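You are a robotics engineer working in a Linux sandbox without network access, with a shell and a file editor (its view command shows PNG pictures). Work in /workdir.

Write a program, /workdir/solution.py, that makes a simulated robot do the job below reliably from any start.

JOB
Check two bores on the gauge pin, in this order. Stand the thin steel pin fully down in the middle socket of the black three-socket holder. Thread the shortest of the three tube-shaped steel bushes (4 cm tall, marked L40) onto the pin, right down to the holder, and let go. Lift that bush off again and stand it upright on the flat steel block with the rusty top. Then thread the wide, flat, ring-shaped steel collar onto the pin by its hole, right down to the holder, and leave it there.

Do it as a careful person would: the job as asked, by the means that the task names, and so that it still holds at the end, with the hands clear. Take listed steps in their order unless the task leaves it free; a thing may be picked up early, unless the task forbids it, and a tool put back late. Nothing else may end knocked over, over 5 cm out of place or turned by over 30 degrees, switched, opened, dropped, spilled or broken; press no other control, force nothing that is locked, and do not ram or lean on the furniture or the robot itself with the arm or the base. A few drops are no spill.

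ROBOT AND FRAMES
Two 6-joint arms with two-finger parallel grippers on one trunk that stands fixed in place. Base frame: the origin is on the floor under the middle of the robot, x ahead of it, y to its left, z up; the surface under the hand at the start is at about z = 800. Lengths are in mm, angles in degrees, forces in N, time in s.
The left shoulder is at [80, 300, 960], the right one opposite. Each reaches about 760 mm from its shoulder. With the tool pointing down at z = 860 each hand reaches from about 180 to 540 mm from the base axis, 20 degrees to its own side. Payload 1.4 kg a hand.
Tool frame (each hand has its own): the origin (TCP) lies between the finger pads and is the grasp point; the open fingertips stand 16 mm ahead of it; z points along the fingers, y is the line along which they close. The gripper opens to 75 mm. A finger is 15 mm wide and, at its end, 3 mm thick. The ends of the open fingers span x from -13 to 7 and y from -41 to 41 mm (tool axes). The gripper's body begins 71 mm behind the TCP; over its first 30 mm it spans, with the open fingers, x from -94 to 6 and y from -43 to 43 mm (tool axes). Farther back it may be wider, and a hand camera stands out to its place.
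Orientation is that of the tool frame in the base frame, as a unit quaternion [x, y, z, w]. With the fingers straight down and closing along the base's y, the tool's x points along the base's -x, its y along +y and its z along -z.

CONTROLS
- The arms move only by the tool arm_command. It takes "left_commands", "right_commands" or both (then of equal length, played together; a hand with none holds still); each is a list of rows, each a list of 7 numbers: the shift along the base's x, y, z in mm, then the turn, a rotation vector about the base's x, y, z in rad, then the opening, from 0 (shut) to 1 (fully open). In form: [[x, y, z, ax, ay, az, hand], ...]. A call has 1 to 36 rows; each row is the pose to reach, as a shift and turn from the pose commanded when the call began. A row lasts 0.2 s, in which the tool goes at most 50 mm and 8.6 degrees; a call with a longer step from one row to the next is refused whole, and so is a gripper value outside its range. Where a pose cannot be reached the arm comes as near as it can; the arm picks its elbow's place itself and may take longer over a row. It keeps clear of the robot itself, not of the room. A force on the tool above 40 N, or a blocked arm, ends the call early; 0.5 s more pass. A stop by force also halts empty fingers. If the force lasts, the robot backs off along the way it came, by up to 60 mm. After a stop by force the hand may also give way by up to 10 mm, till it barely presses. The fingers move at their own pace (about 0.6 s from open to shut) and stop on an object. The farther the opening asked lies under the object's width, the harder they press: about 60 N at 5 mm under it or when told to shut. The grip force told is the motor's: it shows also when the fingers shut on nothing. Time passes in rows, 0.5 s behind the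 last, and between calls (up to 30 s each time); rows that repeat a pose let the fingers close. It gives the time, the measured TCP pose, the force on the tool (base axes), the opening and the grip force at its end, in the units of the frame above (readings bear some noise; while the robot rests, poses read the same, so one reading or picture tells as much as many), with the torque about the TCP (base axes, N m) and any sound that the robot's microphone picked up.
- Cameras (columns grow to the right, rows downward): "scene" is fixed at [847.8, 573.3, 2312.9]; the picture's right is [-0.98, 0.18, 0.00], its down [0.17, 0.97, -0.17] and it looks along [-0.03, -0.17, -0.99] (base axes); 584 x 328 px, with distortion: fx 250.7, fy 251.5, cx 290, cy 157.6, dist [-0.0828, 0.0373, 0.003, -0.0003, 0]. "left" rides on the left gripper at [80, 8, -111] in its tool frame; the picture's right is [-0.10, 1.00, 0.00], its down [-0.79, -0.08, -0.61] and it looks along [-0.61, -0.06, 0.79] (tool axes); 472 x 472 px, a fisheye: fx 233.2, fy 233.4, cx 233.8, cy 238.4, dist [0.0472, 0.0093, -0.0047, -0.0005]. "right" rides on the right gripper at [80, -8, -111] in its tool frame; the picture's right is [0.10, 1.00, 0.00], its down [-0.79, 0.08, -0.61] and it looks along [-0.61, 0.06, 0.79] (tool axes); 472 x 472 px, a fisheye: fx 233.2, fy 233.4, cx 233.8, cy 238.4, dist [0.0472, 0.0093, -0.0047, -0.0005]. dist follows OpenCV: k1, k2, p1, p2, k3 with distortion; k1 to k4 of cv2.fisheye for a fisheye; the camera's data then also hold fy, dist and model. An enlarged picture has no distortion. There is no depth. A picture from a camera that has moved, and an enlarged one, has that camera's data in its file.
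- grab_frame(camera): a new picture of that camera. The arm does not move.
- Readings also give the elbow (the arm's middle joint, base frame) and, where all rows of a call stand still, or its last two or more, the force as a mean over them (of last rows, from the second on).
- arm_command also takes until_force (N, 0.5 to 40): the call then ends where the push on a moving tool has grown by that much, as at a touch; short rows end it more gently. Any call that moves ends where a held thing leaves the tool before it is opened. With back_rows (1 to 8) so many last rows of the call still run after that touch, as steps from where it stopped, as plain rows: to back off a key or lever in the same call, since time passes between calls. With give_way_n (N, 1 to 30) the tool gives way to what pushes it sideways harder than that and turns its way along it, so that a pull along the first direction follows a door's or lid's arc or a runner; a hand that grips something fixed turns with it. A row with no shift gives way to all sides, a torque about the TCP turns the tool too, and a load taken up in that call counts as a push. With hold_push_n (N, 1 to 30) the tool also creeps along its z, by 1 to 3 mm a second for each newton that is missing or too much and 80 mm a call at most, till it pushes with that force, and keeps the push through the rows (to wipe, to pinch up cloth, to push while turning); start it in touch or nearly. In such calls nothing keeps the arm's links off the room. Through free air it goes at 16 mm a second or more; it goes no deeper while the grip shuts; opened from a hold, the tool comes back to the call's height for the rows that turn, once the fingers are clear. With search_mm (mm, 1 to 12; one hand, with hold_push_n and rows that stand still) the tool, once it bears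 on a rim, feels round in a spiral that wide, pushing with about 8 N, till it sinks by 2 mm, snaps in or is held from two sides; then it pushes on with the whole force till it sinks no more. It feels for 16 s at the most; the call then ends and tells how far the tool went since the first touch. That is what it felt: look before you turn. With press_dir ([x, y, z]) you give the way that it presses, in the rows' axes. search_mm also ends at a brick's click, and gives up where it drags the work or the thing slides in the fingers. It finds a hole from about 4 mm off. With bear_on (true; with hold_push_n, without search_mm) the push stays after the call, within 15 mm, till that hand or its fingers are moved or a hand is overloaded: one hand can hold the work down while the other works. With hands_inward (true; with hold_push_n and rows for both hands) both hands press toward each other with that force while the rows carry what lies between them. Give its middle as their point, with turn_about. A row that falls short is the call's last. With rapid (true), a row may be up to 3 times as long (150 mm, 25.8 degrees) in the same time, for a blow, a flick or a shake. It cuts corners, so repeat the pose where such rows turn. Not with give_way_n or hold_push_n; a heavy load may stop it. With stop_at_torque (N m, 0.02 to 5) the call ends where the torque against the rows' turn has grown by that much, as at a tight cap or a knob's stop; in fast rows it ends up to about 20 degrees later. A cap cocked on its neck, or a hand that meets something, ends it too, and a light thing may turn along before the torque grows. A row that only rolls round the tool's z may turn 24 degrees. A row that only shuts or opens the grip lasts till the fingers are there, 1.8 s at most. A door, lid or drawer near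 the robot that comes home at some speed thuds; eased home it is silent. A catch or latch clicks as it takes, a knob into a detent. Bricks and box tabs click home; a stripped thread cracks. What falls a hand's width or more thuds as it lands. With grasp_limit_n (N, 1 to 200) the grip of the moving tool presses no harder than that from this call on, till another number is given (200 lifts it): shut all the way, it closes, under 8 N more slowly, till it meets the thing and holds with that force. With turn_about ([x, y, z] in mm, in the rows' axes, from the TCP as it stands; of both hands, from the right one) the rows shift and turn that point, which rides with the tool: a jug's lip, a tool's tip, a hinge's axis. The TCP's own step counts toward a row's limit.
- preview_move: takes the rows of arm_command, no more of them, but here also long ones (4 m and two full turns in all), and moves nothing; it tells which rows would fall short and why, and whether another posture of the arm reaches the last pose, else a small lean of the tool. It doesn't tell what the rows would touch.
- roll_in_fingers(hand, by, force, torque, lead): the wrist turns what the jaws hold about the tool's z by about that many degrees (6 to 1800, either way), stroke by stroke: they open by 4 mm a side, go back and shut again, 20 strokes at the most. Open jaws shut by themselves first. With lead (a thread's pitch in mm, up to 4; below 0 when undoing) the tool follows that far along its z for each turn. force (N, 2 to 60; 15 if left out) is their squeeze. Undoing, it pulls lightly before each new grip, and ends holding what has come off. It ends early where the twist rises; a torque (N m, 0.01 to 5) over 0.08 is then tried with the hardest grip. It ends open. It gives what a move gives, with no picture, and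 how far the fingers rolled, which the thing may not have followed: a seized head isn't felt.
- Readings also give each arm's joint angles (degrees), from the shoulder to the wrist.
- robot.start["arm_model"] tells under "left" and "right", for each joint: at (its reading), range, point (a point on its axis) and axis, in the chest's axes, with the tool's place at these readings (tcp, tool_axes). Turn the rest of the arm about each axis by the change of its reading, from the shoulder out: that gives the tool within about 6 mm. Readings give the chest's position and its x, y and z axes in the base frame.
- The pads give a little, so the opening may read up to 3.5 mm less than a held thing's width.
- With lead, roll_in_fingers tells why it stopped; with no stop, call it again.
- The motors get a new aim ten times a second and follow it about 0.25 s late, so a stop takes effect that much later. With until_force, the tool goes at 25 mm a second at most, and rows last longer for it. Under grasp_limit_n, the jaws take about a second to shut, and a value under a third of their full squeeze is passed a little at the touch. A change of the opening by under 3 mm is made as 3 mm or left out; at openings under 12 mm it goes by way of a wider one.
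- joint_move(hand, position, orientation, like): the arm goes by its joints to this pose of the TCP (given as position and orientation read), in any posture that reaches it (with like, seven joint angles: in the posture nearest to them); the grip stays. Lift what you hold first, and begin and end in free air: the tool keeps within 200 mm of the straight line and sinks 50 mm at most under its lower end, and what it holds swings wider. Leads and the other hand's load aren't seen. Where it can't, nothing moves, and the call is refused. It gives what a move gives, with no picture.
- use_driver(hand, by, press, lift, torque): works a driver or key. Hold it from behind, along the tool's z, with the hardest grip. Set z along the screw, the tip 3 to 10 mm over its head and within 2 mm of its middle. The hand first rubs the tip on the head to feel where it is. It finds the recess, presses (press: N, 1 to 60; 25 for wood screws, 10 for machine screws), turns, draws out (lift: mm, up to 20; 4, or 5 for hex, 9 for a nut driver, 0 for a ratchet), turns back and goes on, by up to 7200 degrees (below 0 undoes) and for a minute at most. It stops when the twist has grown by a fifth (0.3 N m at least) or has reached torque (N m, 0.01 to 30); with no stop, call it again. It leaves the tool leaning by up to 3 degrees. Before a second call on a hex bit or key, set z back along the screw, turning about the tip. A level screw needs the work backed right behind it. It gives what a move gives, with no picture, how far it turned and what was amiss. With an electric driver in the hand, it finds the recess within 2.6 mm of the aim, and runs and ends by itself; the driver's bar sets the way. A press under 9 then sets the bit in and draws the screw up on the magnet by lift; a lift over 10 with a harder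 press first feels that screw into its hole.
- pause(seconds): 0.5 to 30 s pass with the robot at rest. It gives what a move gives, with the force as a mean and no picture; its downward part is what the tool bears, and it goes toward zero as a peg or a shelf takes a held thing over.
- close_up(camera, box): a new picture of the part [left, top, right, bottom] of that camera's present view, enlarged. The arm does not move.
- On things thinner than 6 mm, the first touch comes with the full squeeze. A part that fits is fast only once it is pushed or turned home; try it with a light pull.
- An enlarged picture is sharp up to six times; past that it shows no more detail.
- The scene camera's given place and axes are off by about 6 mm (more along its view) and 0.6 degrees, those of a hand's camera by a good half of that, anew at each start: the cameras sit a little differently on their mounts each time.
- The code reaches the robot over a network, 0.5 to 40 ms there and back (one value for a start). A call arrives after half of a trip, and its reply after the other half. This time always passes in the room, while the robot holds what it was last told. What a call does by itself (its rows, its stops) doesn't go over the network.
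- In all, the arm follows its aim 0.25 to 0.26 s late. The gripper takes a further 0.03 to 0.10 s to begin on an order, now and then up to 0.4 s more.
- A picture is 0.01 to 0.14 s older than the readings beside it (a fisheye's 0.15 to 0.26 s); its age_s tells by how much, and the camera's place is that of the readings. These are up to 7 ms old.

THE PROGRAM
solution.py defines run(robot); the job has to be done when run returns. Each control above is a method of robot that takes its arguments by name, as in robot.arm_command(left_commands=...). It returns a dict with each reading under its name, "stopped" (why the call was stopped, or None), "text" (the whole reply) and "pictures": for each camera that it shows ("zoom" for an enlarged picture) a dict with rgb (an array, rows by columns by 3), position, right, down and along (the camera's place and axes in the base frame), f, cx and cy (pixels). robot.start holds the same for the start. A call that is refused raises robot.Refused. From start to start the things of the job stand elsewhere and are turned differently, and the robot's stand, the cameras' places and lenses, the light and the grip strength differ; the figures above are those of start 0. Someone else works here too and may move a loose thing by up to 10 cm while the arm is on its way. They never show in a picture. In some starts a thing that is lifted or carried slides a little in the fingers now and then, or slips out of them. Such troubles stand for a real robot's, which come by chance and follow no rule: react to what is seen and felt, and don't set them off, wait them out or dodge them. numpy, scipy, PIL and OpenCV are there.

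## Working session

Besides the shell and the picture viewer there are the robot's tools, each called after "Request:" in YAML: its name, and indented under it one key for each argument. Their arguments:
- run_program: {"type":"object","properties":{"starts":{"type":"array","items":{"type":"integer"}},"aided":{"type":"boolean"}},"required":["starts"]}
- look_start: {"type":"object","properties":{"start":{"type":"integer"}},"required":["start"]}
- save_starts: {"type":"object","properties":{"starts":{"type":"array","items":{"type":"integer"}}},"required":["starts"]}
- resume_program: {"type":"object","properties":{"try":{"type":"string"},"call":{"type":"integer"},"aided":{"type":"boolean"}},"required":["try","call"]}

Start 0 reads:
clock: 0.0
left_position: [399.5, 298.9, 885.5]
left_orientation: [0.002, 1.0, -0.003, 0.005]
left_force: [0.1, -0.8, 0.0]
left_torque: [-0.02, 0.0, 0.04]
left_gripper_width: 75.1
left_finger_force: 0.0
left_joint angles: [0.0, 26.7, 0.0, 93.1, 59.6, 89.6, -0.3]
left_elbow: [199.0, 300.0, 1196.0]
right_position: [397.9, -300.6, 884.7]
right_orientation: [0.0, 1.0, 0.003, 0.002]
right_force: [-0.2, -0.8, -0.6]
right_torque: [-0.02, 0.01, -0.04]
right_gripper_width: 75.1
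right_finger_force: 0.1
right_joint angles: [-0.2, 26.7, 0.0, 93.3, 59.8, 89.6, -0.2]
right_elbow: [198.9, -300.8, 1195.8]
chest position: [0.0, -0.0, 959.9]
chest axes: [[1.0, 0.0, 0.0], [0.0, 1.0, 0.0], [0.0, 0.0, 1.0]]
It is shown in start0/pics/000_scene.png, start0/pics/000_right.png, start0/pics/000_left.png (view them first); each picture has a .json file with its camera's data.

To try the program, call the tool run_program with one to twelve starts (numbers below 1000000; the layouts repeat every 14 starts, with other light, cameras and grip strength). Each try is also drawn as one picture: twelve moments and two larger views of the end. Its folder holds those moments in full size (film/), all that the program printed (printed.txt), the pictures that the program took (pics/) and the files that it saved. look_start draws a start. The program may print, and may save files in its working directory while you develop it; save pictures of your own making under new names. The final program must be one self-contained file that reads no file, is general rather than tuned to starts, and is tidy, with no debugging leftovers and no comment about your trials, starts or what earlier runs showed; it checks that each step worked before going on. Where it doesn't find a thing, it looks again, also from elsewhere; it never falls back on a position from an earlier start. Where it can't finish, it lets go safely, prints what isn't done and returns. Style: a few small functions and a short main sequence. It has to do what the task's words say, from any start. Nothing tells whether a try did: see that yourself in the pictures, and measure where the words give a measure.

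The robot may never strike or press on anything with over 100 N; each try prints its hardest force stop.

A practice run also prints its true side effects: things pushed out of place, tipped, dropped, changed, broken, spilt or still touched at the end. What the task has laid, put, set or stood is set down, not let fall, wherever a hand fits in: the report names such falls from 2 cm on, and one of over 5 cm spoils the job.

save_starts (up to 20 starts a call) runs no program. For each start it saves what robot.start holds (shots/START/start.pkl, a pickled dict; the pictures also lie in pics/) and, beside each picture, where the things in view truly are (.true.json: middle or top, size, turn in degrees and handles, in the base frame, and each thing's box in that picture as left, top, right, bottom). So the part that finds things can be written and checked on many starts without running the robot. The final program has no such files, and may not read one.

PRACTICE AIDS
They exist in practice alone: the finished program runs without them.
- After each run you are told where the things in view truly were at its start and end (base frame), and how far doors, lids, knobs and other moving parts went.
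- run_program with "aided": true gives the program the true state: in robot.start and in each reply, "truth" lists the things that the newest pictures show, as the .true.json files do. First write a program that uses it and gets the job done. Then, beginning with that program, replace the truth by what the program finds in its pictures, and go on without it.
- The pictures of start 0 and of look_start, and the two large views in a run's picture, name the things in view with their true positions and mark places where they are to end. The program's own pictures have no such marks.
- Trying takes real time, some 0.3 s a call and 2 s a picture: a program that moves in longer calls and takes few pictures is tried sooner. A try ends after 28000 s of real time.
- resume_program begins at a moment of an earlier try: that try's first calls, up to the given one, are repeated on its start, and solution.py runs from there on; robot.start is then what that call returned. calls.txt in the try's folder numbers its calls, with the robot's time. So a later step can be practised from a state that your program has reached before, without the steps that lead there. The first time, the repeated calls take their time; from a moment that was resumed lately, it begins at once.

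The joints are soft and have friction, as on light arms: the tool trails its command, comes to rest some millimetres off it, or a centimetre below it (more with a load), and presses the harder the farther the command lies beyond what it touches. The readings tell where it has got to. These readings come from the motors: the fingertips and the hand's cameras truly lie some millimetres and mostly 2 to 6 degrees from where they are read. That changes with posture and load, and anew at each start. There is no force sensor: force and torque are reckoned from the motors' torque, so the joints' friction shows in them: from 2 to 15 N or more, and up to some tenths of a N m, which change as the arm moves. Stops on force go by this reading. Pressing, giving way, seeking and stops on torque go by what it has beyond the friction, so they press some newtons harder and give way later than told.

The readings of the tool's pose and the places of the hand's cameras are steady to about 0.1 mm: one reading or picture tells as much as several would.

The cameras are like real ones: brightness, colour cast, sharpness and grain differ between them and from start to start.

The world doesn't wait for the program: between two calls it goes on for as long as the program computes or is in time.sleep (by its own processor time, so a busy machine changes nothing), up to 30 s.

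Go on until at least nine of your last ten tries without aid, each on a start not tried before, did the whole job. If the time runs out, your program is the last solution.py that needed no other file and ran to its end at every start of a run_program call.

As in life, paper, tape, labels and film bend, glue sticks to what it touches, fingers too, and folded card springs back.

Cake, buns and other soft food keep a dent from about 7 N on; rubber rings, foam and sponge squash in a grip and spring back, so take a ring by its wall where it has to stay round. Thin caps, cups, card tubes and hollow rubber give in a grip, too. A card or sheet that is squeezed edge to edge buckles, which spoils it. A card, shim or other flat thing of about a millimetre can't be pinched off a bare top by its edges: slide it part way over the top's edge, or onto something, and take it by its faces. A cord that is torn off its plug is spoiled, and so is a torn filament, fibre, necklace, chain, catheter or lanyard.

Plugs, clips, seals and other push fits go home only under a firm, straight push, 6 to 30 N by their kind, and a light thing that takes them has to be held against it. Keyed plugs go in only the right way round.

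```bash
cd /workdir; ls -laR . | head -60; for f in start0/pics/*.json; do echo $f; cat $f; echo; done
```

```text
.:
total 16
drwxr-xr-x  4 agent agent 4096 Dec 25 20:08 .
drwxr-xr-x 22 root  root  4096 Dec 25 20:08 ..
drwxr-xr-x  2 agent agent 4096 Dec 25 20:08 pics
drwxr-xr-x  3 agent agent 4096 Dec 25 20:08 start0

./pics:
total 8
drwxr-xr-x 2 agent agent 4096 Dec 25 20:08 .
drwxr-xr-x 4 agent agent 4096 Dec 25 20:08 ..

./start0:
total 12
drwxr-xr-x 3 agent agent 4096 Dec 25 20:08 .
drwxr-xr-x 4 agent agent 4096 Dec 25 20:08 ..
drwxr-xr-x 2 agent agent 4096 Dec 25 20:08 pics

./start0/pics:
total 936
drwxr-xr-x 2 agent agent   4096 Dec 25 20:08 .
drwxr-xr-x 3 agent agent   4096 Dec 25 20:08 ..
-rw-r--r-- 1 agent agent    274 Jan  1  1970 000_left.json
-rw-r--r-- 1 agent agent 298171 Jan  1  1970 000_left.png
-rw-r--r-- 1 agent agent    271 Jan  1  1970 000_right.json
-rw-r--r-- 1 agent agent 325431 Jan  1  1970 000_right.png
-rw-r--r-- 1 agent agent    270 Jan  1  1970 000_scene.json
-rw-r--r-- 1 agent agent 308593 Jan  1  1970 000_scene.png
start0/pics/000_left.json
{"position": [317.7, 308.6, 995.9], "right": [0.1035, 0.9946, -0.0065], "down": [0.7803, -0.0771, 0.6205], "along": [0.6167, -0.0692, -0.7842], "f": 233.2, "cx": 233.8, "cy": 238.4, "fy": 233.4, "dist": [0.0472, 0.0093, -0.0047, -0.0005], "model": "fisheye", "age_s": 0.177}
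start0/pics/000_right.json
{"position": [317.1, -308.3, 994.3], "right": [-0.0969, 0.9952, 0.0057], "down": [0.7852, 0.0731, 0.615], "along": [0.6117, 0.064, -0.7886], "f": 233.2, "cx": 233.8, "cy": 238.4, "fy": 233.4, "dist": [0.0472, 0.0093, -0.0047, -0.0005], "model": "fisheye", "age_s": 0.227}
start0/pics/000_scene.json
{"position": [847.8, 573.3, 2312.9], "right": [-0.9843, 0.1767, 0.0], "down": [0.1741, 0.97, -0.1699], "along": [-0.03, -0.1673, -0.9855], "f": 250.7, "cx": 290.0, "cy": 157.6, "fy": 251.5, "dist": [-0.0828, 0.0373, 0.003, -0.0003, 0], "model": "radial", "age_s": 0.087}
```

View /workdir/start0/pics/000_scene.png

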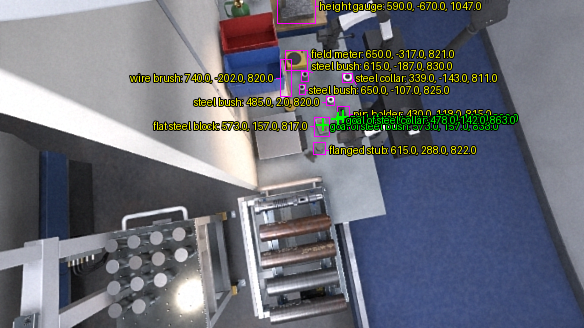

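View /workdir/start0/pics/000_right.png

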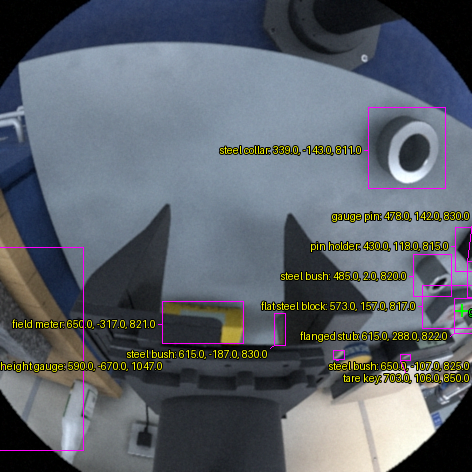

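View /workdir/start0/pics/000_left.png

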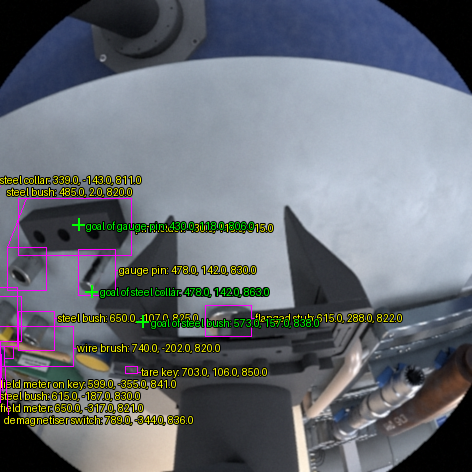

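Request:
save_starts:
  starts: [0,1,2,3,4,5,6,7,8,9,10,11,12,13]

```text
shots/0: start.pkl, pics/000_scene.true.json, pics/000_right.true.json, pics/000_left.true.json
shots/1: start.pkl, pics/000_scene.true.json, pics/000_right.true.json, pics/000_left.true.json
shots/2: start.pkl, pics/000_scene.true.json, pics/000_right.true.json, pics/000_left.true.json
shots/3: start.pkl, pics/000_scene.true.json, pics/000_right.true.json, pics/000_left.true.json
shots/4: start.pkl, pics/000_scene.true.json, pics/000_right.true.json, pics/000_left.true.json
shots/5: start.pkl, pics/000_scene.true.json, pics/000_right.true.json, pics/000_left.true.json
shots/6: start.pkl, pics/000_scene.true.json, pics/000_right.true.json, pics/000_left.true.json
shots/7: start.pkl, pics/000_scene.true.json, pics/000_right.true.json, pics/000_left.true.json
shots/8: start.pkl, pics/000_scene.true.json, pics/000_right.true.json, pics/000_left.true.json
shots/9: start.pkl, pics/000_scene.true.json, pics/000_right.true.json, pics/000_left.true.json
shots/10: start.pkl, pics/000_scene.true.json, pics/000_right.true.json, pics/000_left.true.json
shots/11: start.pkl, pics/000_scene.true.json, pics/000_right.true.json, pics/000_left.true.json
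shots/12: start.pkl, pics/000_scene.true.json, pics/000_right.true.json, pics/000_left.true.json
shots/13: start.pkl, pics/000_scene.true.json, pics/000_right.true.json, pics/000_left.true.json
```

```bash
cd /workdir; ls -R shots | head -40; nproc; free -g; python3 -c "import cv2,scipy,numpy;print(cv2.__version__,scipy.__version__,numpy.__version__)"; python3 --version; pip list 2>/dev/null
```

```text
shots:
0
1
10
11
12
13
2
3
4
5
6
7
8
9

shots/0:
pics
start.pkl

shots/0/pics:
000_left.json
000_left.png
000_left.true.json
000_right.json
000_right.png
000_right.true.json
000_scene.json
000_scene.png
000_scene.true.json

shots/1:
pics
start.pkl

shots/1/pics:
000_left.json
000_left.png
000_left.true.json
000_right.json
2
               total        used        free      shared  buff/cache   available
Mem:               3           0           3           0           0           3
Swap:              0           0           0
4.12.0 1.16.1 2.3.5
Python 3.13.15
```

```bash
cd /workdir; cat shots/0/pics/000_scene.true.json; echo; cat shots/0/pics/000_left.true.json; echo; python3 -c "
import pickle
s=pickle.load(open('shots/0/start.pkl','rb'))
for k,v in s.items():
    if k=='pictures':
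        for c,p in v.items(): print(c,{a:(b if a!='rgb' else b.shape) for a,b in p.items()})
    else: print(k,':',v)
"
```

```text
{"time_s": 0.0, "things": [{"name": "gauge pin", "centre": [478.0, 142.0, 830.0], "size": [17.0, 17.0, 60.0], "yaw": 94.0, "tilt": 0, "foot_top_z": [800.0, 860.0]}, {"name": "middle pin socket", "top": [430.0, 118.0, 806.0], "size": [17.0, 17.0], "yaw": -90.0}, {"name": "steel bush", "centre": [485.0, 2.0, 820.0], "size": [40.0, 40.0, 40.0], "yaw": -141.0, "tilt": 0, "foot_top_z": [800.0, 840.0], "box": [326, 96, 334, 105]}, {"name": "front middle pallet nest", "top": [1473.0, 865.0, 820.0], "size": [81.0, 81.0], "yaw": -90.0}, {"name": "flat steel block", "centre": [573.0, 157.0, 817.0], "size": [100.0, 60.0, 35.0], "yaw": 96.0, "tilt": 0, "foot_top_z": [800.0, 835.0], "box": [314, 117, 329, 136]}, {"name": "steel collar", "centre": [339.0, -143.0, 811.0], "size": [60.0, 60.0, 22.0], "yaw": 75.0, "tilt": 0, "foot_top_z": [800.0, 822.0], "box": [342, 73, 352, 82]}, {"name": "pin holder", "centre": [430.0, 118.0, 815.0], "size": [130.0, 44.0, 30.0], "yaw": -90.0, "tilt": 0, "foot_top_z": [800.0, 830.0], "box": [337, 106, 349, 128]}, {"name": "field meter on key", "centre": [599.0, -355.0, 841.0], "handles": [[599.0, -355.0, 842.0]], "moves": "slides", "axis": [0.0, 0.0, -1.0], "now": -0.0, "shut_open": [0.0, 2.0]}, {"name": "flanged stub", "centre": [615.0, 288.0, 822.0], "size": [74.0, 74.0, 45.0], "yaw": -90.0, "tilt": 0, "foot_top_z": [800.0, 845.0], "box": [313, 142, 325, 154]}, {"name": "steel bush", "centre": [615.0, -187.0, 830.0], "size": [40.0, 40.0, 60.0], "yaw": -84.0, "tilt": 0, "foot_top_z": [800.0, 860.0], "box": [301, 71, 308, 81]}, {"name": "field meter", "centre": [650.0, -317.0, 821.0], "size": [110.0, 131.0, 42.0], "yaw":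 -90.0, "tilt": 0, "foot_top_z": [800.0, 842.0], "box": [285, 50, 307, 70]}, {"name": "steel bush", "centre": [650.0, -107.0, 825.0], "size": [40.0, 40.0, 50.0], "yaw": -92.0, "tilt": 0, "foot_top_z": [800.0, 850.0], "box": [299, 84, 305, 94]}, {"name": "wire brush", "centre": [740.0, -202.0, 820.0], "size": [266.0, 30.0, 40.0], "yaw": -88.0, "tilt": 0, "foot_top_z": [800.0, 840.0], "handles": [[737.0, -126.0, 833.0]], "box": [280, 59, 291, 96]}, {"name": "tare key", "centre": [703.0, 106.0, 850.0], "handles": [[703.0, 106.0, 852.0]], "moves": "slides", "axis": [0.0, 0.0, -1.0], "now": -0.0, "shut_open": [0.0, 2.0]}, {"name": "demagnetiser switch", "centre": [789.0, -344.0, 836.0], "handles": [[780.0, -344.0, 832.0]], "moves": "turns", "axis": [0.0, 1.0, 0.0], "pivot": [800.0, -344.0, 840.0], "now": -22.0, "shut_open": [-22.0, 22.0]}, {"name": "height gauge", "centre": [590.0, -670.0, 1047.0], "size": [170.0, 220.0, 375.0], "yaw": -90.0, "tilt": 0, "foot_top_z": [860.0, 1235.0], "box": [277, -14, 315, 23]}]}
{"time_s": 0.0, "things": [{"name": "gauge pin", "centre": [478.0, 142.0, 830.0], "size": [17.0, 17.0, 60.0], "yaw": 94.0, "tilt": 0, "foot_top_z": [800.0, 860.0], "box": [78, 249, 115, 295]}, {"name": "middle pin socket", "top": [430.0, 118.0, 806.0], "size": [17.0, 17.0], "yaw": -90.0}, {"name": "steel bush", "centre": [485.0, 2.0, 820.0], "size": [40.0, 40.0, 40.0], "yaw": -141.0, "tilt": 0, "foot_top_z": [800.0, 840.0], "box": [7, 247, 46, 290]}, {"name": "front middle pallet nest", "top": [1473.0, 865.0, 820.0], "size": [81.0, 81.0], "yaw": -90.0}, {"name": "flat steel block", "centre": [573.0, 157.0, 817.0], "size": [100.0, 60.0, 35.0], "yaw": 96.0, "tilt": 0, "foot_top_z": [800.0, 835.0]}, {"name": "steel collar", "centre": [339.0, -143.0, 811.0], "size": [60.0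, 60.0, 22.0], "yaw": 75.0, "tilt": 0, "foot_top_z": [800.0, 822.0], "box": [-46, 190, -44, 201]}, {"name": "pin holder", "centre": [430.0, 118.0, 815.0], "size": [130.0, 44.0, 30.0], "yaw": -90.0, "tilt": 0, "foot_top_z": [800.0, 830.0], "box": [18, 198, 131, 255]}, {"name": "field meter on key", "centre": [599.0, -355.0, 841.0], "handles": [[599.0, -355.0, 842.0]], "moves": "slides", "axis": [0.0, 0.0, -1.0], "now": -0.0, "shut_open": [0.0, 2.0], "box": [-43, 304, -36, 310]}, {"name": "flanged stub", "centre": [615.0, 288.0, 822.0], "size": [74.0, 74.0, 45.0], "yaw": -90.0, "tilt": 0, "foot_top_z": [800.0, 845.0], "box": [205, 305, 251, 336]}, {"name": "steel bush", "centre": [615.0, -187.0, 830.0], "size": [40.0, 40.0, 60.0], "yaw": -84.0, "tilt": 0, "foot_top_z": [800.0, 860.0], "box": [-17, 296, 21, 341]}, {"name": "field meter", "centre": [650.0, -317.0, 821.0], "size": [110.0, 131.0, 42.0], "yaw": -90.0, "tilt": 0, "foot_top_z": [800.0, 842.0], "box": [-45, 287, 17, 346]}, {"name": "steel bush", "centre": [650.0, -107.0, 825.0], "size": [40.0, 40.0, 50.0], "yaw": -92.0, "tilt": 0, "foot_top_z": [800.0, 850.0], "box": [18, 311, 54, 350]}, {"name": "wire brush", "centre": [740.0, -202.0, 820.0], "size": [266.0, 30.0, 40.0], "yaw": -88.0, "tilt": 0, "foot_top_z": [800.0, 840.0], "handles": [[737.0, -126.0, 833.0]], "box": [-4, 326, 73, 366]}, {"name": "tare key", "centre": [703.0, 106.0, 850.0], "handles": [[703.0, 106.0, 852.0]], "moves": "slides", "axis": [0.0, 0.0, -1.0], "now": -0.0, "shut_open": [0.0, 2.0], "box": [125, 366, 137, 373]}, {"name": "demagnetiser switch", "centre": [789.0, -344.0, 836.0], "handles": [[780.0, -344.0, 832.0]], "moves": "turns", "axis": [0.0, 1.0, 0.0], "pivot": [800.0, -344.0, 840.0], "now": -22.0, "shut_open": [-22.0, 22.0], "box": [4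, 346, 13, 358]}, {"name": "height gauge", "centre": [590.0, -670.0, 1047.0], "size": [170.0, 220.0, 375.0], "yaw": -90.0, "tilt": 0, "foot_top_z": [860.0, 1235.0]}]}
stopped : None
text : clock: 0.0
left_position: [399.5, 298.9, 885.5]
left_orientation: [0.002, 1.0, -0.003, 0.005]
left_force: [0.1, -0.8, 0.0]
left_torque: [-0.02, 0.0, 0.04]
left_gripper_width: 75.1
left_finger_force: 0.0
left_joint angles: [0.0, 26.7, 0.0, 93.1, 59.6, 89.6, -0.3]
left_elbow: [199.0, 300.0, 1196.0]
right_position: [397.9, -300.6, 884.7]
right_orientation: [0.0, 1.0, 0.003, 0.002]
right_force: [-0.2, -0.8, -0.6]
right_torque: [-0.02, 0.01, -0.04]
right_gripper_width: 75.1
right_finger_force: 0.1
right_joint angles: [-0.2, 26.7, 0.0, 93.3, 59.8, 89.6, -0.2]
right_elbow: [198.9, -300.8, 1195.8]
chest position: [0.0, -0.0, 959.9]
chest axes: [[1.0, 0.0, 0.0], [0.0, 1.0, 0.0], [0.0, 0.0, 1.0]]
clock : 0.0
left_position : [399.5, 298.9, 885.5]
left_orientation : [0.002, 1.0, -0.003, 0.005]
left_force : [0.1, -0.8, 0.0]
left_torque : [-0.02, 0.0, 0.04]
left_gripper_width : 75.1
left_finger_force : 0.0
left_joint angles : [0.0, 26.7, 0.0, 93.1, 59.6, 89.6, -0.3]
left_elbow : [199.0, 300.0, 1196.0]
right_position : [397.9, -300.6, 884.7]
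right_orientation : [0.0, 1.0, 0.003, 0.002]
right_force : [-0.2, -0.8, -0.6]
right_torque : [-0.02, 0.01, -0.04]
right_gripper_width : 75.1
right_finger_force : 0.1
right_joint angles : [-0.2, 26.7, 0.0, 93.3, 59.8, 89.6, -0.2]
right_elbow : [198.9, -300.8, 1195.8]
chest position : [0.0, -0.0, 959.9]
chest axes : [[1.0, 0.0, 0.0], [0.0, 1.0, 0.0], [0.0, 0.0, 1.0]]
scene {'position': array([ 847.8,  573.3, 2312.9]), 'right': array([-0.9843,  0.1767,  0.    ]), 'down': array([ 0.1741,  0.97  , -0.1699]), 'along': array([-0.03  , -0.1673, -0.9855]), 'f': 250.7, 'cx': 290.0, 'cy': 157.6, 'fy': 251.5, 'dist': array([-0.0828,  0.0373,  0.003 , -0.0003,  0.    ]), 'model': 'radial', 'age_s': 0.087, 'rgb': (328, 584, 3)}
right {'position': array([ 317.1, -308.3,  994.3]), 'right': array([-0.0969,  0.9952,  0.0057]), 'down': array([0.7852, 0.0731, 0.615 ]), 'along': array([ 0.6117,  0.064 , -0.7886]), 'f': 233.2, 'cx': 233.8, 'cy': 238.4, 'fy': 233.4, 'dist': array([ 0.0472,  0.0093, -0.0047, -0.0005]), 'model': 'fisheye', 'age_s': 0.227, 'rgb': (472, 472, 3)}
left {'position': array([317.7, 308.6, 995.9]), 'right': array([ 0.1035,  0.9946, -0.0065]), 'down': array([ 0.7803, -0.0771,  0.6205]), 'along': array([ 0.6167, -0.0692, -0.7842]), 'f': 233.2, 'cx': 233.8, 'cy': 238.4, 'fy': 233.4, 'dist': array([ 0.0472,  0.0093, -0.0047, -0.0005]), 'model': 'fisheye', 'age_s': 0.177, 'rgb': (472, 472, 3)}
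arm_model : {'left': {'at': [0.01, 26.72, 0.0, 93.08, 59.62, 89.6, -0.28], 'range': [[-148.0, 173.0], [-88.0, 118.0], [0.0, 0.0], [2.0, 175.0], [-88.0, 88.0], [2.0, 178.0], [-118.0, 118.0]], 'point': [[60.0, 300.0, -40.9], [80.0, 300.0, 0.0], [80.0, 300.0, 0.0], [198.7, 299.9, 235.8], [441.1, 299.9, 166.1], [481.4, 299.9, 92.5], [442.2, 299.7, 56.8]], 'axis': [[0.0, 0.0, -1.0], [0.0002, 1.0, 0.0], [0.0, 0.0, 0.0], [0.0002, 1.0, 0.0], [0.0002, 1.0, 0.0], [1.0, -0.0002, 0.0102], [-0.0102, 0.0071, 0.9999]], 'slides': [False, False, False, False, False, False, False], 'tcp': [399.5, 299.0, -74.6], 'tool_axes': [[-0.9999, 0.0052, -0.0102], [0.0052, 1.0, -0.007], [0.0102, -0.0071, -0.9999]]}, 'right': {'at': [-0.23, 26.75, 0.0, 93.26, 59.81, 89.64, -0.23], 'range': [[-148.0, 173.0], [-88.0, 118.0], [0.0, 0.0], [2.0, 175.0], [-88.0, 88.0], [2.0, 178.0], [-118.0, 118.0]], 'point': [[60.0, -300.0, -40.9], [80.0, -300.1, 0.0], [80.0, -300.1, 0.0], [198.8, -300.5, 235.8], [441.0, -301.5, 165.2], [480.7, -301.7, 91.3], [441.3, -301.3, 55.9]], 'axis': [[0.0, 0.0, 1.0], [0.004, 1.0, 0.0], [0.0, 0.0, 0.0], [0.004, 1.0, 0.0], [0.004, 1.0, 0.0], [-1.0, 0.004, -0.0031], [0.0031, 0.0063, -1.0]], 'slides': [False, False, False, False, False, False, False], 'tcp': [397.7, -300.5, -75.3], 'tool_axes': [[-1.0, 0.0001, -0.0031], [0.0001, 1.0, 0.0063], [0.0031, 0.0063, -1.0]]}}
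```

```bash
cd /workdir; mkdir -p tmp; python3 -c "
import json,pickle
for i in range(14):
    s=pickle.load(open(f'shots/{i}/start.pkl','rb'))
    print('---',i,s['left_position'],s['right_position'],s['chest position'],s['pictures']['scene']['position'],s['pictures']['scene']['f'],s['pictures']['scene']['rgb'].shape,s['pictures']['left']['f'], s['pictures']['left']['rgb'].shape)
    seen=[]
    for c in ['scene','left','right']:
        for t in json.load(open(f'shots/{i}/pics/000_{c}.true.json'))['things']:
            k=(t['name'],str(t.get('centre',t.get('top'))))
            if k in seen: continue
            seen.append(k)
            print('   ',t['name'],t.get('centre',t.get('top')),t.get('size'),t.get('yaw'),t.get('tilt'))
"
```

```text
--- 0 [399.5, 298.9, 885.5] [397.9, -300.6, 884.7] [0.0, -0.0, 959.9] [ 847.8  573.3 2312.9] 250.7 (328, 584, 3) 233.2 (472, 472, 3)
    gauge pin [478.0, 142.0, 830.0] [17.0, 17.0, 60.0] 94.0 0
    middle pin socket [430.0, 118.0, 806.0] [17.0, 17.0] -90.0 None
    steel bush [485.0, 2.0, 820.0] [40.0, 40.0, 40.0] -141.0 0
    front middle pallet nest [1473.0, 865.0, 820.0] [81.0, 81.0] -90.0 None
    flat steel block [573.0, 157.0, 817.0] [100.0, 60.0, 35.0] 96.0 0
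    steel collar [339.0, -143.0, 811.0] [60.0, 60.0, 22.0] 75.0 0
    pin holder [430.0, 118.0, 815.0] [130.0, 44.0, 30.0] -90.0 0
    field meter on key [599.0, -355.0, 841.0] None None None
    flanged stub [615.0, 288.0, 822.0] [74.0, 74.0, 45.0] -90.0 0
    steel bush [615.0, -187.0, 830.0] [40.0, 40.0, 60.0] -84.0 0
    field meter [650.0, -317.0, 821.0] [110.0, 131.0, 42.0] -90.0 0
    steel bush [650.0, -107.0, 825.0] [40.0, 40.0, 50.0] -92.0 0
    wire brush [740.0, -202.0, 820.0] [266.0, 30.0, 40.0] -88.0 0
    tare key [703.0, 106.0, 850.0] None None None
    demagnetiser switch [789.0, -344.0, 836.0] None None None
    height gauge [590.0, -670.0, 1047.0] [170.0, 220.0, 375.0] -90.0 0
--- 1 [397.4, 300.8, 885.3] [397.3, -303.0, 884.4] [-0.1, 0.1, 960.0] [ 698.3  500.8 2286.8] 381.4 (328, 584, 3) 233.2 (472, 472, 3)
    gauge pin [526.0, 228.0, 830.0] [17.0, 17.0, 60.0] 148.0 0
    middle pin socket [380.0, 128.0, 806.0] [17.0, 17.0] -90.0 None
    steel bush [458.0, -21.0, 820.0] [40.0, 40.0, 40.0] -90.0 0
    front middle pallet nest [1423.0, 865.0, 820.0] [81.0, 81.0] -90.0 None
    flat steel block [545.0, 38.0, 817.0] [100.0, 60.0, 35.0] 102.0 0
    steel collar [430.0, -97.0, 811.0] [60.0, 60.0, 22.0] -124.0 0
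    field meter on key [549.0, -345.0, 841.0] None None None
    flanged stub [565.0, 298.0, 822.0] [74.0, 74.0, 45.0] -90.0 0
    pin holder [380.0, 128.0, 815.0] [130.0, 44.0, 30.0] -90.0 0
    field meter [600.0, -307.0, 821.0] [110.0, 131.0, 42.0] -90.0 0
    steel bush [565.0, -177.0, 830.0] [40.0, 40.0, 60.0] -84.0 0
    steel bush [600.0, -97.0, 825.0] [40.0, 40.0, 50.0] -92.0 0
    wire brush [690.0, -192.0, 820.0] [266.0, 30.0, 40.0] -88.0 0
    tare key [653.0, 116.0, 850.0] None None None
    demagnetiser switch [739.0, -344.0, 836.0] None None None
    height gauge [540.0, -670.0, 1047.0] [170.0, 220.0, 375.0] -90.0 0
--- 2 [393.7, 299.1, 890.5] [398.4, -303.0, 884.9] [0.2, 0.2, 959.9] [ 628.9  779.1 2195.9] 376.7 (328, 584, 3) 233.2 (472, 472, 3)
    gauge pin [447.0, 123.0, 830.0] [17.0, 17.0, 60.0] -3.0 0
    middle pin socket [380.0, 11.0, 806.0] [17.0, 17.0] -90.0 None
    steel bush [545.0, -68.0, 820.0] [40.0, 40.0, 40.0] -77.0 0
    front middle pallet nest [1423.0, 815.0, 820.0] [81.0, 81.0] -90.0 None
    flat steel block [485.0, 27.0, 817.0] [100.0, 60.0, 35.0] -74.0 0
    steel collar [395.0, -267.0, 811.0] [60.0, 60.0, 22.0] -177.0 0
    steel bush [565.0, -294.0, 830.0] [40.0, 40.0, 60.0] -84.0 0
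    flanged stub [565.0, 181.0, 822.0] [74.0, 74.0, 45.0] -90.0 0
    steel bush [600.0, -214.0, 825.0] [40.0, 40.0, 50.0] -92.0 0
    field meter [600.0, -424.0, 821.0] [110.0, 131.0, 42.0] -90.0 0
    pin holder [380.0, 11.0, 815.0] [130.0, 44.0, 30.0] -90.0 0
    wire brush [690.0, -309.0, 820.0] [266.0, 30.0, 40.0] -88.0 0
    grease tin [690.0, -114.0, 817.0] [80.0, 80.0, 35.0] -90.0 0
    demagnetiser switch [739.0, -394.0, 836.0] None None None
    tare key [653.0, -1.0, 850.0] None None None
    height gauge [540.0, -720.0, 1047.0] [170.0, 220.0, 375.0] -90.0 0
--- 3 [268.9, 590.5, 886.6] [397.7, -300.8, 884.5] [-0.1, -0.1, 960.2] [ 891.7  671.7 2251.1] 295.5 (328, 584, 3) 233.2 (472, 472, 3)
    gauge pin [572.0, 290.0, 830.0] [17.0, 17.0, 60.0] -88.0 0
    middle pin socket [480.0, 133.0, 806.0] [17.0, 17.0] -90.0 None
    steel bush [645.0, -31.0, 820.0] [40.0, 40.0, 40.0] -84.0 0
    front middle pallet nest [1523.0, 865.0, 820.0] [81.0, 81.0] -90.0 None
    flat steel block [559.0, 157.0, 817.0] [100.0, 60.0, 35.0] 73.0 0
    steel collar [488.0, -17.0, 811.0] [60.0, 60.0, 22.0] -76.0 0
    field meter on key [649.0, -340.0, 841.0] None None None
    steel bush [665.0, -172.0, 830.0] [40.0, 40.0, 60.0] -84.0 0
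    field meter [700.0, -302.0, 821.0] [110.0, 131.0, 42.0] -90.0 0
    steel bush [700.0, -92.0, 825.0] [40.0, 40.0, 50.0] -92.0 0
    wire brush [790.0, -187.0, 820.0] [266.0, 30.0, 40.0] -88.0 0
    demagnetiser switch [839.0, -344.0, 836.0] None None None
    pin holder [480.0, 133.0, 815.0] [130.0, 44.0, 30.0] -90.0 0
--- 4 [397.0, 302.9, 885.6] [397.3, -302.7, 884.8] [-0.1, 0.1, 960.0] [ 368.7  149.  2251.5] 233.4 (328, 584, 3) 233.2 (472, 472, 3)
    gauge pin [390.0, 141.0, 830.0] [17.0, 17.0, 60.0] 141.0 0
    middle pin socket [358.0, 20.0, 806.0] [17.0, 17.0] -90.0 None
    steel bush [410.0, -190.0, 820.0] [40.0, 40.0, 40.0] 115.0 0
    front middle pallet nest [1473.0, 865.0, 820.0] [81.0, 81.0] -90.0 None
    flat steel block [540.0, 28.0, 817.0] [100.0, 60.0, 35.0] 112.0 0
    steel collar [362.0, -95.0, 811.0] [60.0, 60.0, 22.0] 103.0 0
    steel bush [543.0, -285.0, 830.0] [40.0, 40.0, 60.0] -84.0 0
    flanged stub [543.0, 190.0, 822.0] [74.0, 74.0, 45.0] -90.0 0
    steel bush [578.0, -205.0, 825.0] [40.0, 40.0, 50.0] -92.0 0
    field meter [578.0, -415.0, 821.0] [110.0, 131.0, 42.0] -90.0 0
    wire brush [668.0, -300.0, 820.0] [266.0, 30.0, 40.0] -88.0 0
    pin holder [358.0, 20.0, 815.0] [130.0, 44.0, 30.0] -90.0 0
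    grease tin [668.0, -105.0, 817.0] [80.0, 80.0, 35.0] -90.0 0
    tare key [631.0, 8.0, 850.0] None None None
    demagnetiser switch [789.0, -344.0, 836.0] None None None
    height gauge [590.0, -670.0, 1047.0] [170.0, 220.0, 375.0] -90.0 0
--- 5 [396.7, 300.9, 884.7] [396.4, -299.7, 884.2] [0.1, -0.1, 960.0] [ 371.1  168.2 2212.1] 233.3 (328, 584, 3) 233.2 (472, 472, 3)
    gauge pin [471.0, 229.0, 830.0] [17.0, 17.0, 60.0] 108.0 0
    middle pin socket [380.0, 46.0, 806.0] [17.0, 17.0] -90.0 None
    steel bush [456.0, -27.0, 820.0] [40.0, 40.0, 40.0] 50.0 0
    front middle pallet nest [1423.0, 815.0, 820.0] [81.0, 81.0] -90.0 None
    flat steel block [483.0, 77.0, 817.0] [100.0, 60.0, 35.0] -44.0 0
    steel collar [404.0, -105.0, 811.0] [60.0, 60.0, 22.0] 5.0 0
    steel bush [565.0, -259.0, 830.0] [40.0, 40.0, 60.0] -84.0 0
    flanged stub [565.0, 216.0, 822.0] [74.0, 74.0, 45.0] -90.0 0
    field meter [600.0, -389.0, 821.0] [110.0, 131.0, 42.0] -90.0 0
    steel bush [600.0, -179.0, 825.0] [40.0, 40.0, 50.0] -92.0 0
    pin holder [380.0, 46.0, 815.0] [130.0, 44.0, 30.0] -90.0 0
    wire brush [690.0, -274.0, 820.0] [266.0, 30.0, 40.0] -88.0 0
    demagnetiser switch [739.0, -394.0, 836.0] None None None
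    tare key [653.0, 34.0, 850.0] None None None
    grease tin [690.0, -79.0, 817.0] [80.0, 80.0, 35.0] -90.0 0
    parts scale [783.0, 106.0, 834.0] [260.0, 295.0, 68.0] -90.0 0
--- 6 [393.3, 301.7, 889.4] [397.2, -303.0, 884.3] [0.1, 0.1, 959.9] [ 736.8  670.2 2225.1] 384.8 (328, 584, 3) 233.2 (472, 472, 3)
    gauge pin [555.0, 208.0, 830.0] [17.0, 17.0, 60.0] -8.0 0
    middle pin socket [430.0, 85.0, 806.0] [17.0, 17.0] -90.0 None
    steel bush [597.0, -36.0, 820.0] [40.0, 40.0, 40.0] 66.0 0
    front middle pallet nest [1473.0, 815.0, 820.0] [81.0, 81.0] -90.0 None
    flat steel block [522.0, 128.0, 817.0] [100.0, 60.0, 35.0] -23.0 0
    steel collar [462.0, -99.0, 811.0] [60.0, 60.0, 22.0] 79.0 0
    field meter on key [599.0, -388.0, 841.0] None None None
    pin holder [430.0, 85.0, 815.0] [130.0, 44.0, 30.0] -90.0 0
    flanged stub [615.0, 255.0, 822.0] [74.0, 74.0, 45.0] -90.0 0
    steel bush [615.0, -220.0, 830.0] [40.0, 40.0, 60.0] -84.0 0
    field meter [650.0, -350.0, 821.0] [110.0, 131.0, 42.0] -90.0 0
    steel bush [650.0, -140.0, 825.0] [40.0, 40.0, 50.0] -92.0 0
    wire brush [740.0, -235.0, 820.0] [266.0, 30.0, 40.0] -88.0 0
    tare key [703.0, 73.0, 850.0] None None None
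    demagnetiser switch [789.0, -394.0, 836.0] None None None
    grease tin [740.0, -40.0, 817.0] [80.0, 80.0, 35.0] -90.0 0
--- 7 [397.4, 300.9, 885.2] [397.8, -300.5, 884.3] [0.0, -0.1, 960.1] [ 437.9  226.6 2255.3] 247.2 (328, 584, 3) 233.2 (472, 472, 3)
    gauge pin [555.0, 142.0, 830.0] [17.0, 17.0, 60.0] 12.0 0
    middle pin socket [430.0, 45.0, 806.0] [17.0, 17.0] -90.0 None
    steel bush [584.0, -115.0, 820.0] [40.0, 40.0, 40.0] -169.0 0
    front middle pallet nest [1473.0, 865.0, 820.0] [81.0, 81.0] -90.0 None
    flat steel block [562.0, -17.0, 817.0] [100.0, 60.0, 35.0] 91.0 0
    steel collar [403.0, -188.0, 811.0] [60.0, 60.0, 22.0] 89.0 0
    steel bush [615.0, -260.0, 830.0] [40.0, 40.0, 60.0] -84.0 0
    field meter on key [599.0, -428.0, 841.0] None None None
    flanged stub [615.0, 215.0, 822.0] [74.0, 74.0, 45.0] -90.0 0
    pin holder [430.0, 45.0, 815.0] [130.0, 44.0, 30.0] -90.0 0
    field meter [650.0, -390.0, 821.0] [110.0, 131.0, 42.0] -90.0 0
    steel bush [650.0, -180.0, 825.0] [40.0, 40.0, 50.0] -92.0 0
    wire brush [740.0, -275.0, 820.0] [266.0, 30.0, 40.0] -88.0 0
    demagnetiser switch [789.0, -344.0, 836.0] None None None
    tare key [703.0, 33.0, 850.0] None None None
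    grease tin [740.0, -80.0, 817.0] [80.0, 80.0, 35.0] -90.0 0
--- 8 [261.7, 587.9, 898.9] [397.8, -299.6, 884.2] [-0.2, 0.2, 959.9] [ 772.6  313.5 2312.4] 246.6 (328, 584, 3) 233.2 (472, 472, 3)
    gauge pin [557.0, 298.0, 830.0] [17.0, 17.0, 60.0] 126.0 0
    middle pin socket [480.0, 122.0, 806.0] [17.0, 17.0] -90.0 None
    steel bush [551.0, 18.0, 820.0] [40.0, 40.0, 40.0] -105.0 0
    front middle pallet nest [1523.0, 865.0, 820.0] [81.0, 81.0] -90.0 None
    flat steel block [621.0, 142.0, 817.0] [100.0, 60.0, 35.0] -100.0 0
    steel collar [444.0, -54.0, 811.0] [60.0, 60.0, 22.0] 82.0 0
    field meter on key [649.0, -351.0, 841.0] None None None
    steel bush [665.0, -183.0, 830.0] [40.0, 40.0, 60.0] -84.0 0
    field meter [700.0, -313.0, 821.0] [110.0, 131.0, 42.0] -90.0 0
    steel bush [700.0, -103.0, 825.0] [40.0, 40.0, 50.0] -92.0 0
    wire brush [790.0, -198.0, 820.0] [266.0, 30.0, 40.0] -88.0 0
    pin holder [480.0, 122.0, 815.0] [130.0, 44.0, 30.0] -90.0 0
    demagnetiser switch [839.0, -344.0, 836.0] None None None
--- 9 [395.7, 297.8, 887.3] [397.5, -299.5, 884.0] [0.0, -0.1, 959.8] [ 601.4  711.3 2261.8] 346.4 (328, 584, 3) 233.2 (472, 472, 3)
    gauge pin [453.0, 156.0, 830.0] [17.0, 17.0, 60.0] -3.0 0
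    middle pin socket [419.0, 70.0, 806.0] [17.0, 17.0] -90.0 None
    steel bush [516.0, -88.0, 820.0] [40.0, 40.0, 40.0] 50.0 0
    front middle pallet nest [1523.0, 915.0, 820.0] [81.0, 81.0] -90.0 None
    flat steel block [569.0, 71.0, 817.0] [100.0, 60.0, 35.0] 85.0 0
    steel collar [429.0, -204.0, 811.0] [60.0, 60.0, 22.0] -91.0 0
    field meter on key [588.0, -403.0, 841.0] None None None
    steel bush [604.0, -235.0, 830.0] [40.0, 40.0, 60.0] -84.0 0
    flanged stub [604.0, 240.0, 822.0] [74.0, 74.0, 45.0] -90.0 0
    pin holder [419.0, 70.0, 815.0] [130.0, 44.0, 30.0] -90.0 0
    field meter [639.0, -365.0, 821.0] [110.0, 131.0, 42.0] -90.0 0
    steel bush [639.0, -155.0, 825.0] [40.0, 40.0, 50.0] -92.0 0
    wire brush [729.0, -250.0, 820.0] [266.0, 30.0, 40.0] -88.0 0
    tare key [692.0, 58.0, 850.0] None None None
    height gauge [640.0, -620.0, 1047.0] [170.0, 220.0, 375.0] -90.0 0
    grease tin [729.0, -55.0, 817.0] [80.0, 80.0, 35.0] -90.0 0
--- 10 [397.3, 300.7, 885.4] [397.2, -302.8, 884.6] [-0.1, 0.1, 960.1] [ 447.6  322.2 2274. ] 315.7 (328, 584, 3) 233.2 (472, 472, 3)
    gauge pin [487.0, 126.0, 830.0] [17.0, 17.0, 60.0] 157.0 0
    middle pin socket [379.0, 20.0, 806.0] [17.0, 17.0] -90.0 None
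    steel bush [439.0, -8.0, 820.0] [40.0, 40.0, 40.0] -91.0 0
    front middle pallet nest [1473.0, 865.0, 820.0] [81.0, 81.0] -90.0 None
    flat steel block [542.0, -79.0, 817.0] [100.0, 60.0, 35.0] -135.0 0
    steel collar [402.0, -191.0, 811.0] [60.0, 60.0, 22.0] 159.0 0
    steel bush [564.0, -285.0, 830.0] [40.0, 40.0, 60.0] -84.0 0
    flanged stub [564.0, 190.0, 822.0] [74.0, 74.0, 45.0] -90.0 0
    steel bush [599.0, -205.0, 825.0] [40.0, 40.0, 50.0] -92.0 0
    field meter [599.0, -415.0, 821.0] [110.0, 131.0, 42.0] -90.0 0
    pin holder [379.0, 20.0, 815.0] [130.0, 44.0, 30.0] -90.0 0
    wire brush [689.0, -300.0, 820.0] [266.0, 30.0, 40.0] -88.0 0
    grease tin [689.0, -105.0, 817.0] [80.0, 80.0, 35.0] -90.0 0
    tare key [652.0, 8.0, 850.0] None None None
    demagnetiser switch [789.0, -344.0, 836.0] None None None
    height gauge [590.0, -670.0, 1047.0] [170.0, 220.0, 375.0] -90.0 0
--- 11 [398.0, 298.3, 885.5] [393.5, -303.0, 884.5] [-0.1, -0.0, 959.9] [ 333.2  338.8 2237.2] 337.5 (328, 584, 3) 233.2 (472, 472, 3)
    gauge pin [448.0, 149.0, 830.0] [17.0, 17.0, 60.0] -108.0 0
    middle pin socket [430.0, -34.0, 806.0] [17.0, 17.0] -90.0 None
    steel bush [489.0, -189.0, 820.0] [40.0, 40.0, 40.0] -4.0 0
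    front middle pallet nest [1473.0, 865.0, 820.0] [81.0, 81.0] -90.0 None
    flat steel block [543.0, -38.0, 817.0] [100.0, 60.0, 35.0] 44.0 0
    steel collar [376.0, -192.0, 811.0] [60.0, 60.0, 22.0] -73.0 0
    steel bush [615.0, -339.0, 830.0] [40.0, 40.0, 60.0] -84.0 0
    steel bush [650.0, -259.0, 825.0] [40.0, 40.0, 50.0] -92.0 0
    flanged stub [615.0, 136.0, 822.0] [74.0, 74.0, 45.0] -90.0 0
    pin holder [430.0, -34.0, 815.0] [130.0, 44.0, 30.0] -90.0 0
    field meter [650.0, -469.0, 821.0] [110.0, 131.0, 42.0] -90.0 0
    wire brush [740.0, -354.0, 820.0] [266.0, 30.0, 40.0] -88.0 0
    grease tin [740.0, -159.0, 817.0] [80.0, 80.0, 35.0] -90.0 0
    demagnetiser switch [789.0, -344.0, 836.0] None None None
    tare key [703.0, -46.0, 850.0] None None None
    height gauge [590.0, -670.0, 1047.0] [170.0, 220.0, 375.0] -90.0 0
--- 12 [397.0, 297.5, 886.0] [398.2, -298.9, 884.5] [0.2, -0.2, 960.1] [ 738.   357.2 2343.6] 225.5 (328, 584, 3) 233.2 (472, 472, 3)
    gauge pin [489.0, 211.0, 830.0] [17.0, 17.0, 60.0] 60.0 0
    middle pin socket [426.0, 70.0, 806.0] [17.0, 17.0] -90.0 None
    steel bush [522.0, -75.0, 820.0] [40.0, 40.0, 40.0] 162.0 0
    front middle pallet nest [1523.0, 915.0, 820.0] [81.0, 81.0] -90.0 None
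    flat steel block [528.0, 111.0, 817.0] [100.0, 60.0, 35.0] -104.0 0
    steel collar [404.0, -151.0, 811.0] [60.0, 60.0, 22.0] -111.0 0
    field meter on key [595.0, -403.0, 841.0] None None None
    steel bush [611.0, -235.0, 830.0] [40.0, 40.0, 60.0] -84.0 0
    flanged stub [611.0, 240.0, 822.0] [74.0, 74.0, 45.0] -90.0 0
    pin holder [426.0, 70.0, 815.0] [130.0, 44.0, 30.0] -90.0 0
    field meter [646.0, -365.0, 821.0] [110.0, 131.0, 42.0] -90.0 0
    steel bush [646.0, -155.0, 825.0] [40.0, 40.0, 50.0] -92.0 0
    wire brush [736.0, -250.0, 820.0] [266.0, 30.0, 40.0] -88.0 0
    tare key [699.0, 58.0, 850.0] None None None
    height gauge [640.0, -620.0, 1047.0] [170.0, 220.0, 375.0] -90.0 0
    grease tin [736.0, -55.0, 817.0] [80.0, 80.0, 35.0] -90.0 0
--- 13 [399.5, 299.3, 885.7] [398.6, -300.9, 884.6] [0.1, -0.0, 960.1] [ 745.5  606.  2267.7] 384.3 (328, 584, 3) 233.2 (472, 472, 3)
    gauge pin [495.0, 127.0, 830.0] [17.0, 17.0, 60.0] -130.0 0
    middle pin socket [430.0, 73.0, 806.0] [17.0, 17.0] -90.0 None
    steel bush [497.0, -87.0, 820.0] [40.0, 40.0, 40.0] -17.0 0
    front middle pallet nest [1473.0, 865.0, 820.0] [81.0, 81.0] -90.0 None
    flat steel block [607.0, -7.0, 817.0] [100.0, 60.0, 35.0] 132.0 0
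    steel collar [469.0, -168.0, 811.0] [60.0, 60.0, 22.0] -24.0 0
    flanged stub [615.0, 243.0, 822.0] [74.0, 74.0, 45.0] -90.0 0
    steel bush [615.0, -232.0, 830.0] [40.0, 40.0, 60.0] -84.0 0
    pin holder [430.0, 73.0, 815.0] [130.0, 44.0, 30.0] -90.0 0
    field meter [650.0, -362.0, 821.0] [110.0, 131.0, 42.0] -90.0 0
    steel bush [650.0, -152.0, 825.0] [40.0, 40.0, 50.0] -92.0 0
    wire brush [740.0, -247.0, 820.0] [266.0, 30.0, 40.0] -88.0 0
    tare key [703.0, 61.0, 850.0] None None None
    demagnetiser switch [789.0, -344.0, 836.0] None None None
    height gauge [590.0, -670.0, 1047.0] [170.0, 220.0, 375.0] -90.0 0
    grease tin [740.0, -52.0, 817.0] [80.0, 80.0, 35.0] -90.0 0
```

```bash
cd /workdir; mkdir -p tmp; python3 -c "
import pickle,cv2,numpy as np
ims=[]
for i in range(14):
    s=pickle.load(open(f'shots/{i}/start.pkl','rb'))
    im=s['pictures']['scene']['rgb'][:,:,::-1].copy()
    im=cv2.resize(im,(584,328))
    cv2.putText(im,str(i),(5,25),0,1,(0,255,255),2)
    ims.append(im)
ims.append(ims[0]*0)
cv2.imwrite('tmp/scenes.png',np.vstack([np.hstack(ims[j*3:j*3+3]) for j in range(5)]))
"
```

```text
(no output)
```

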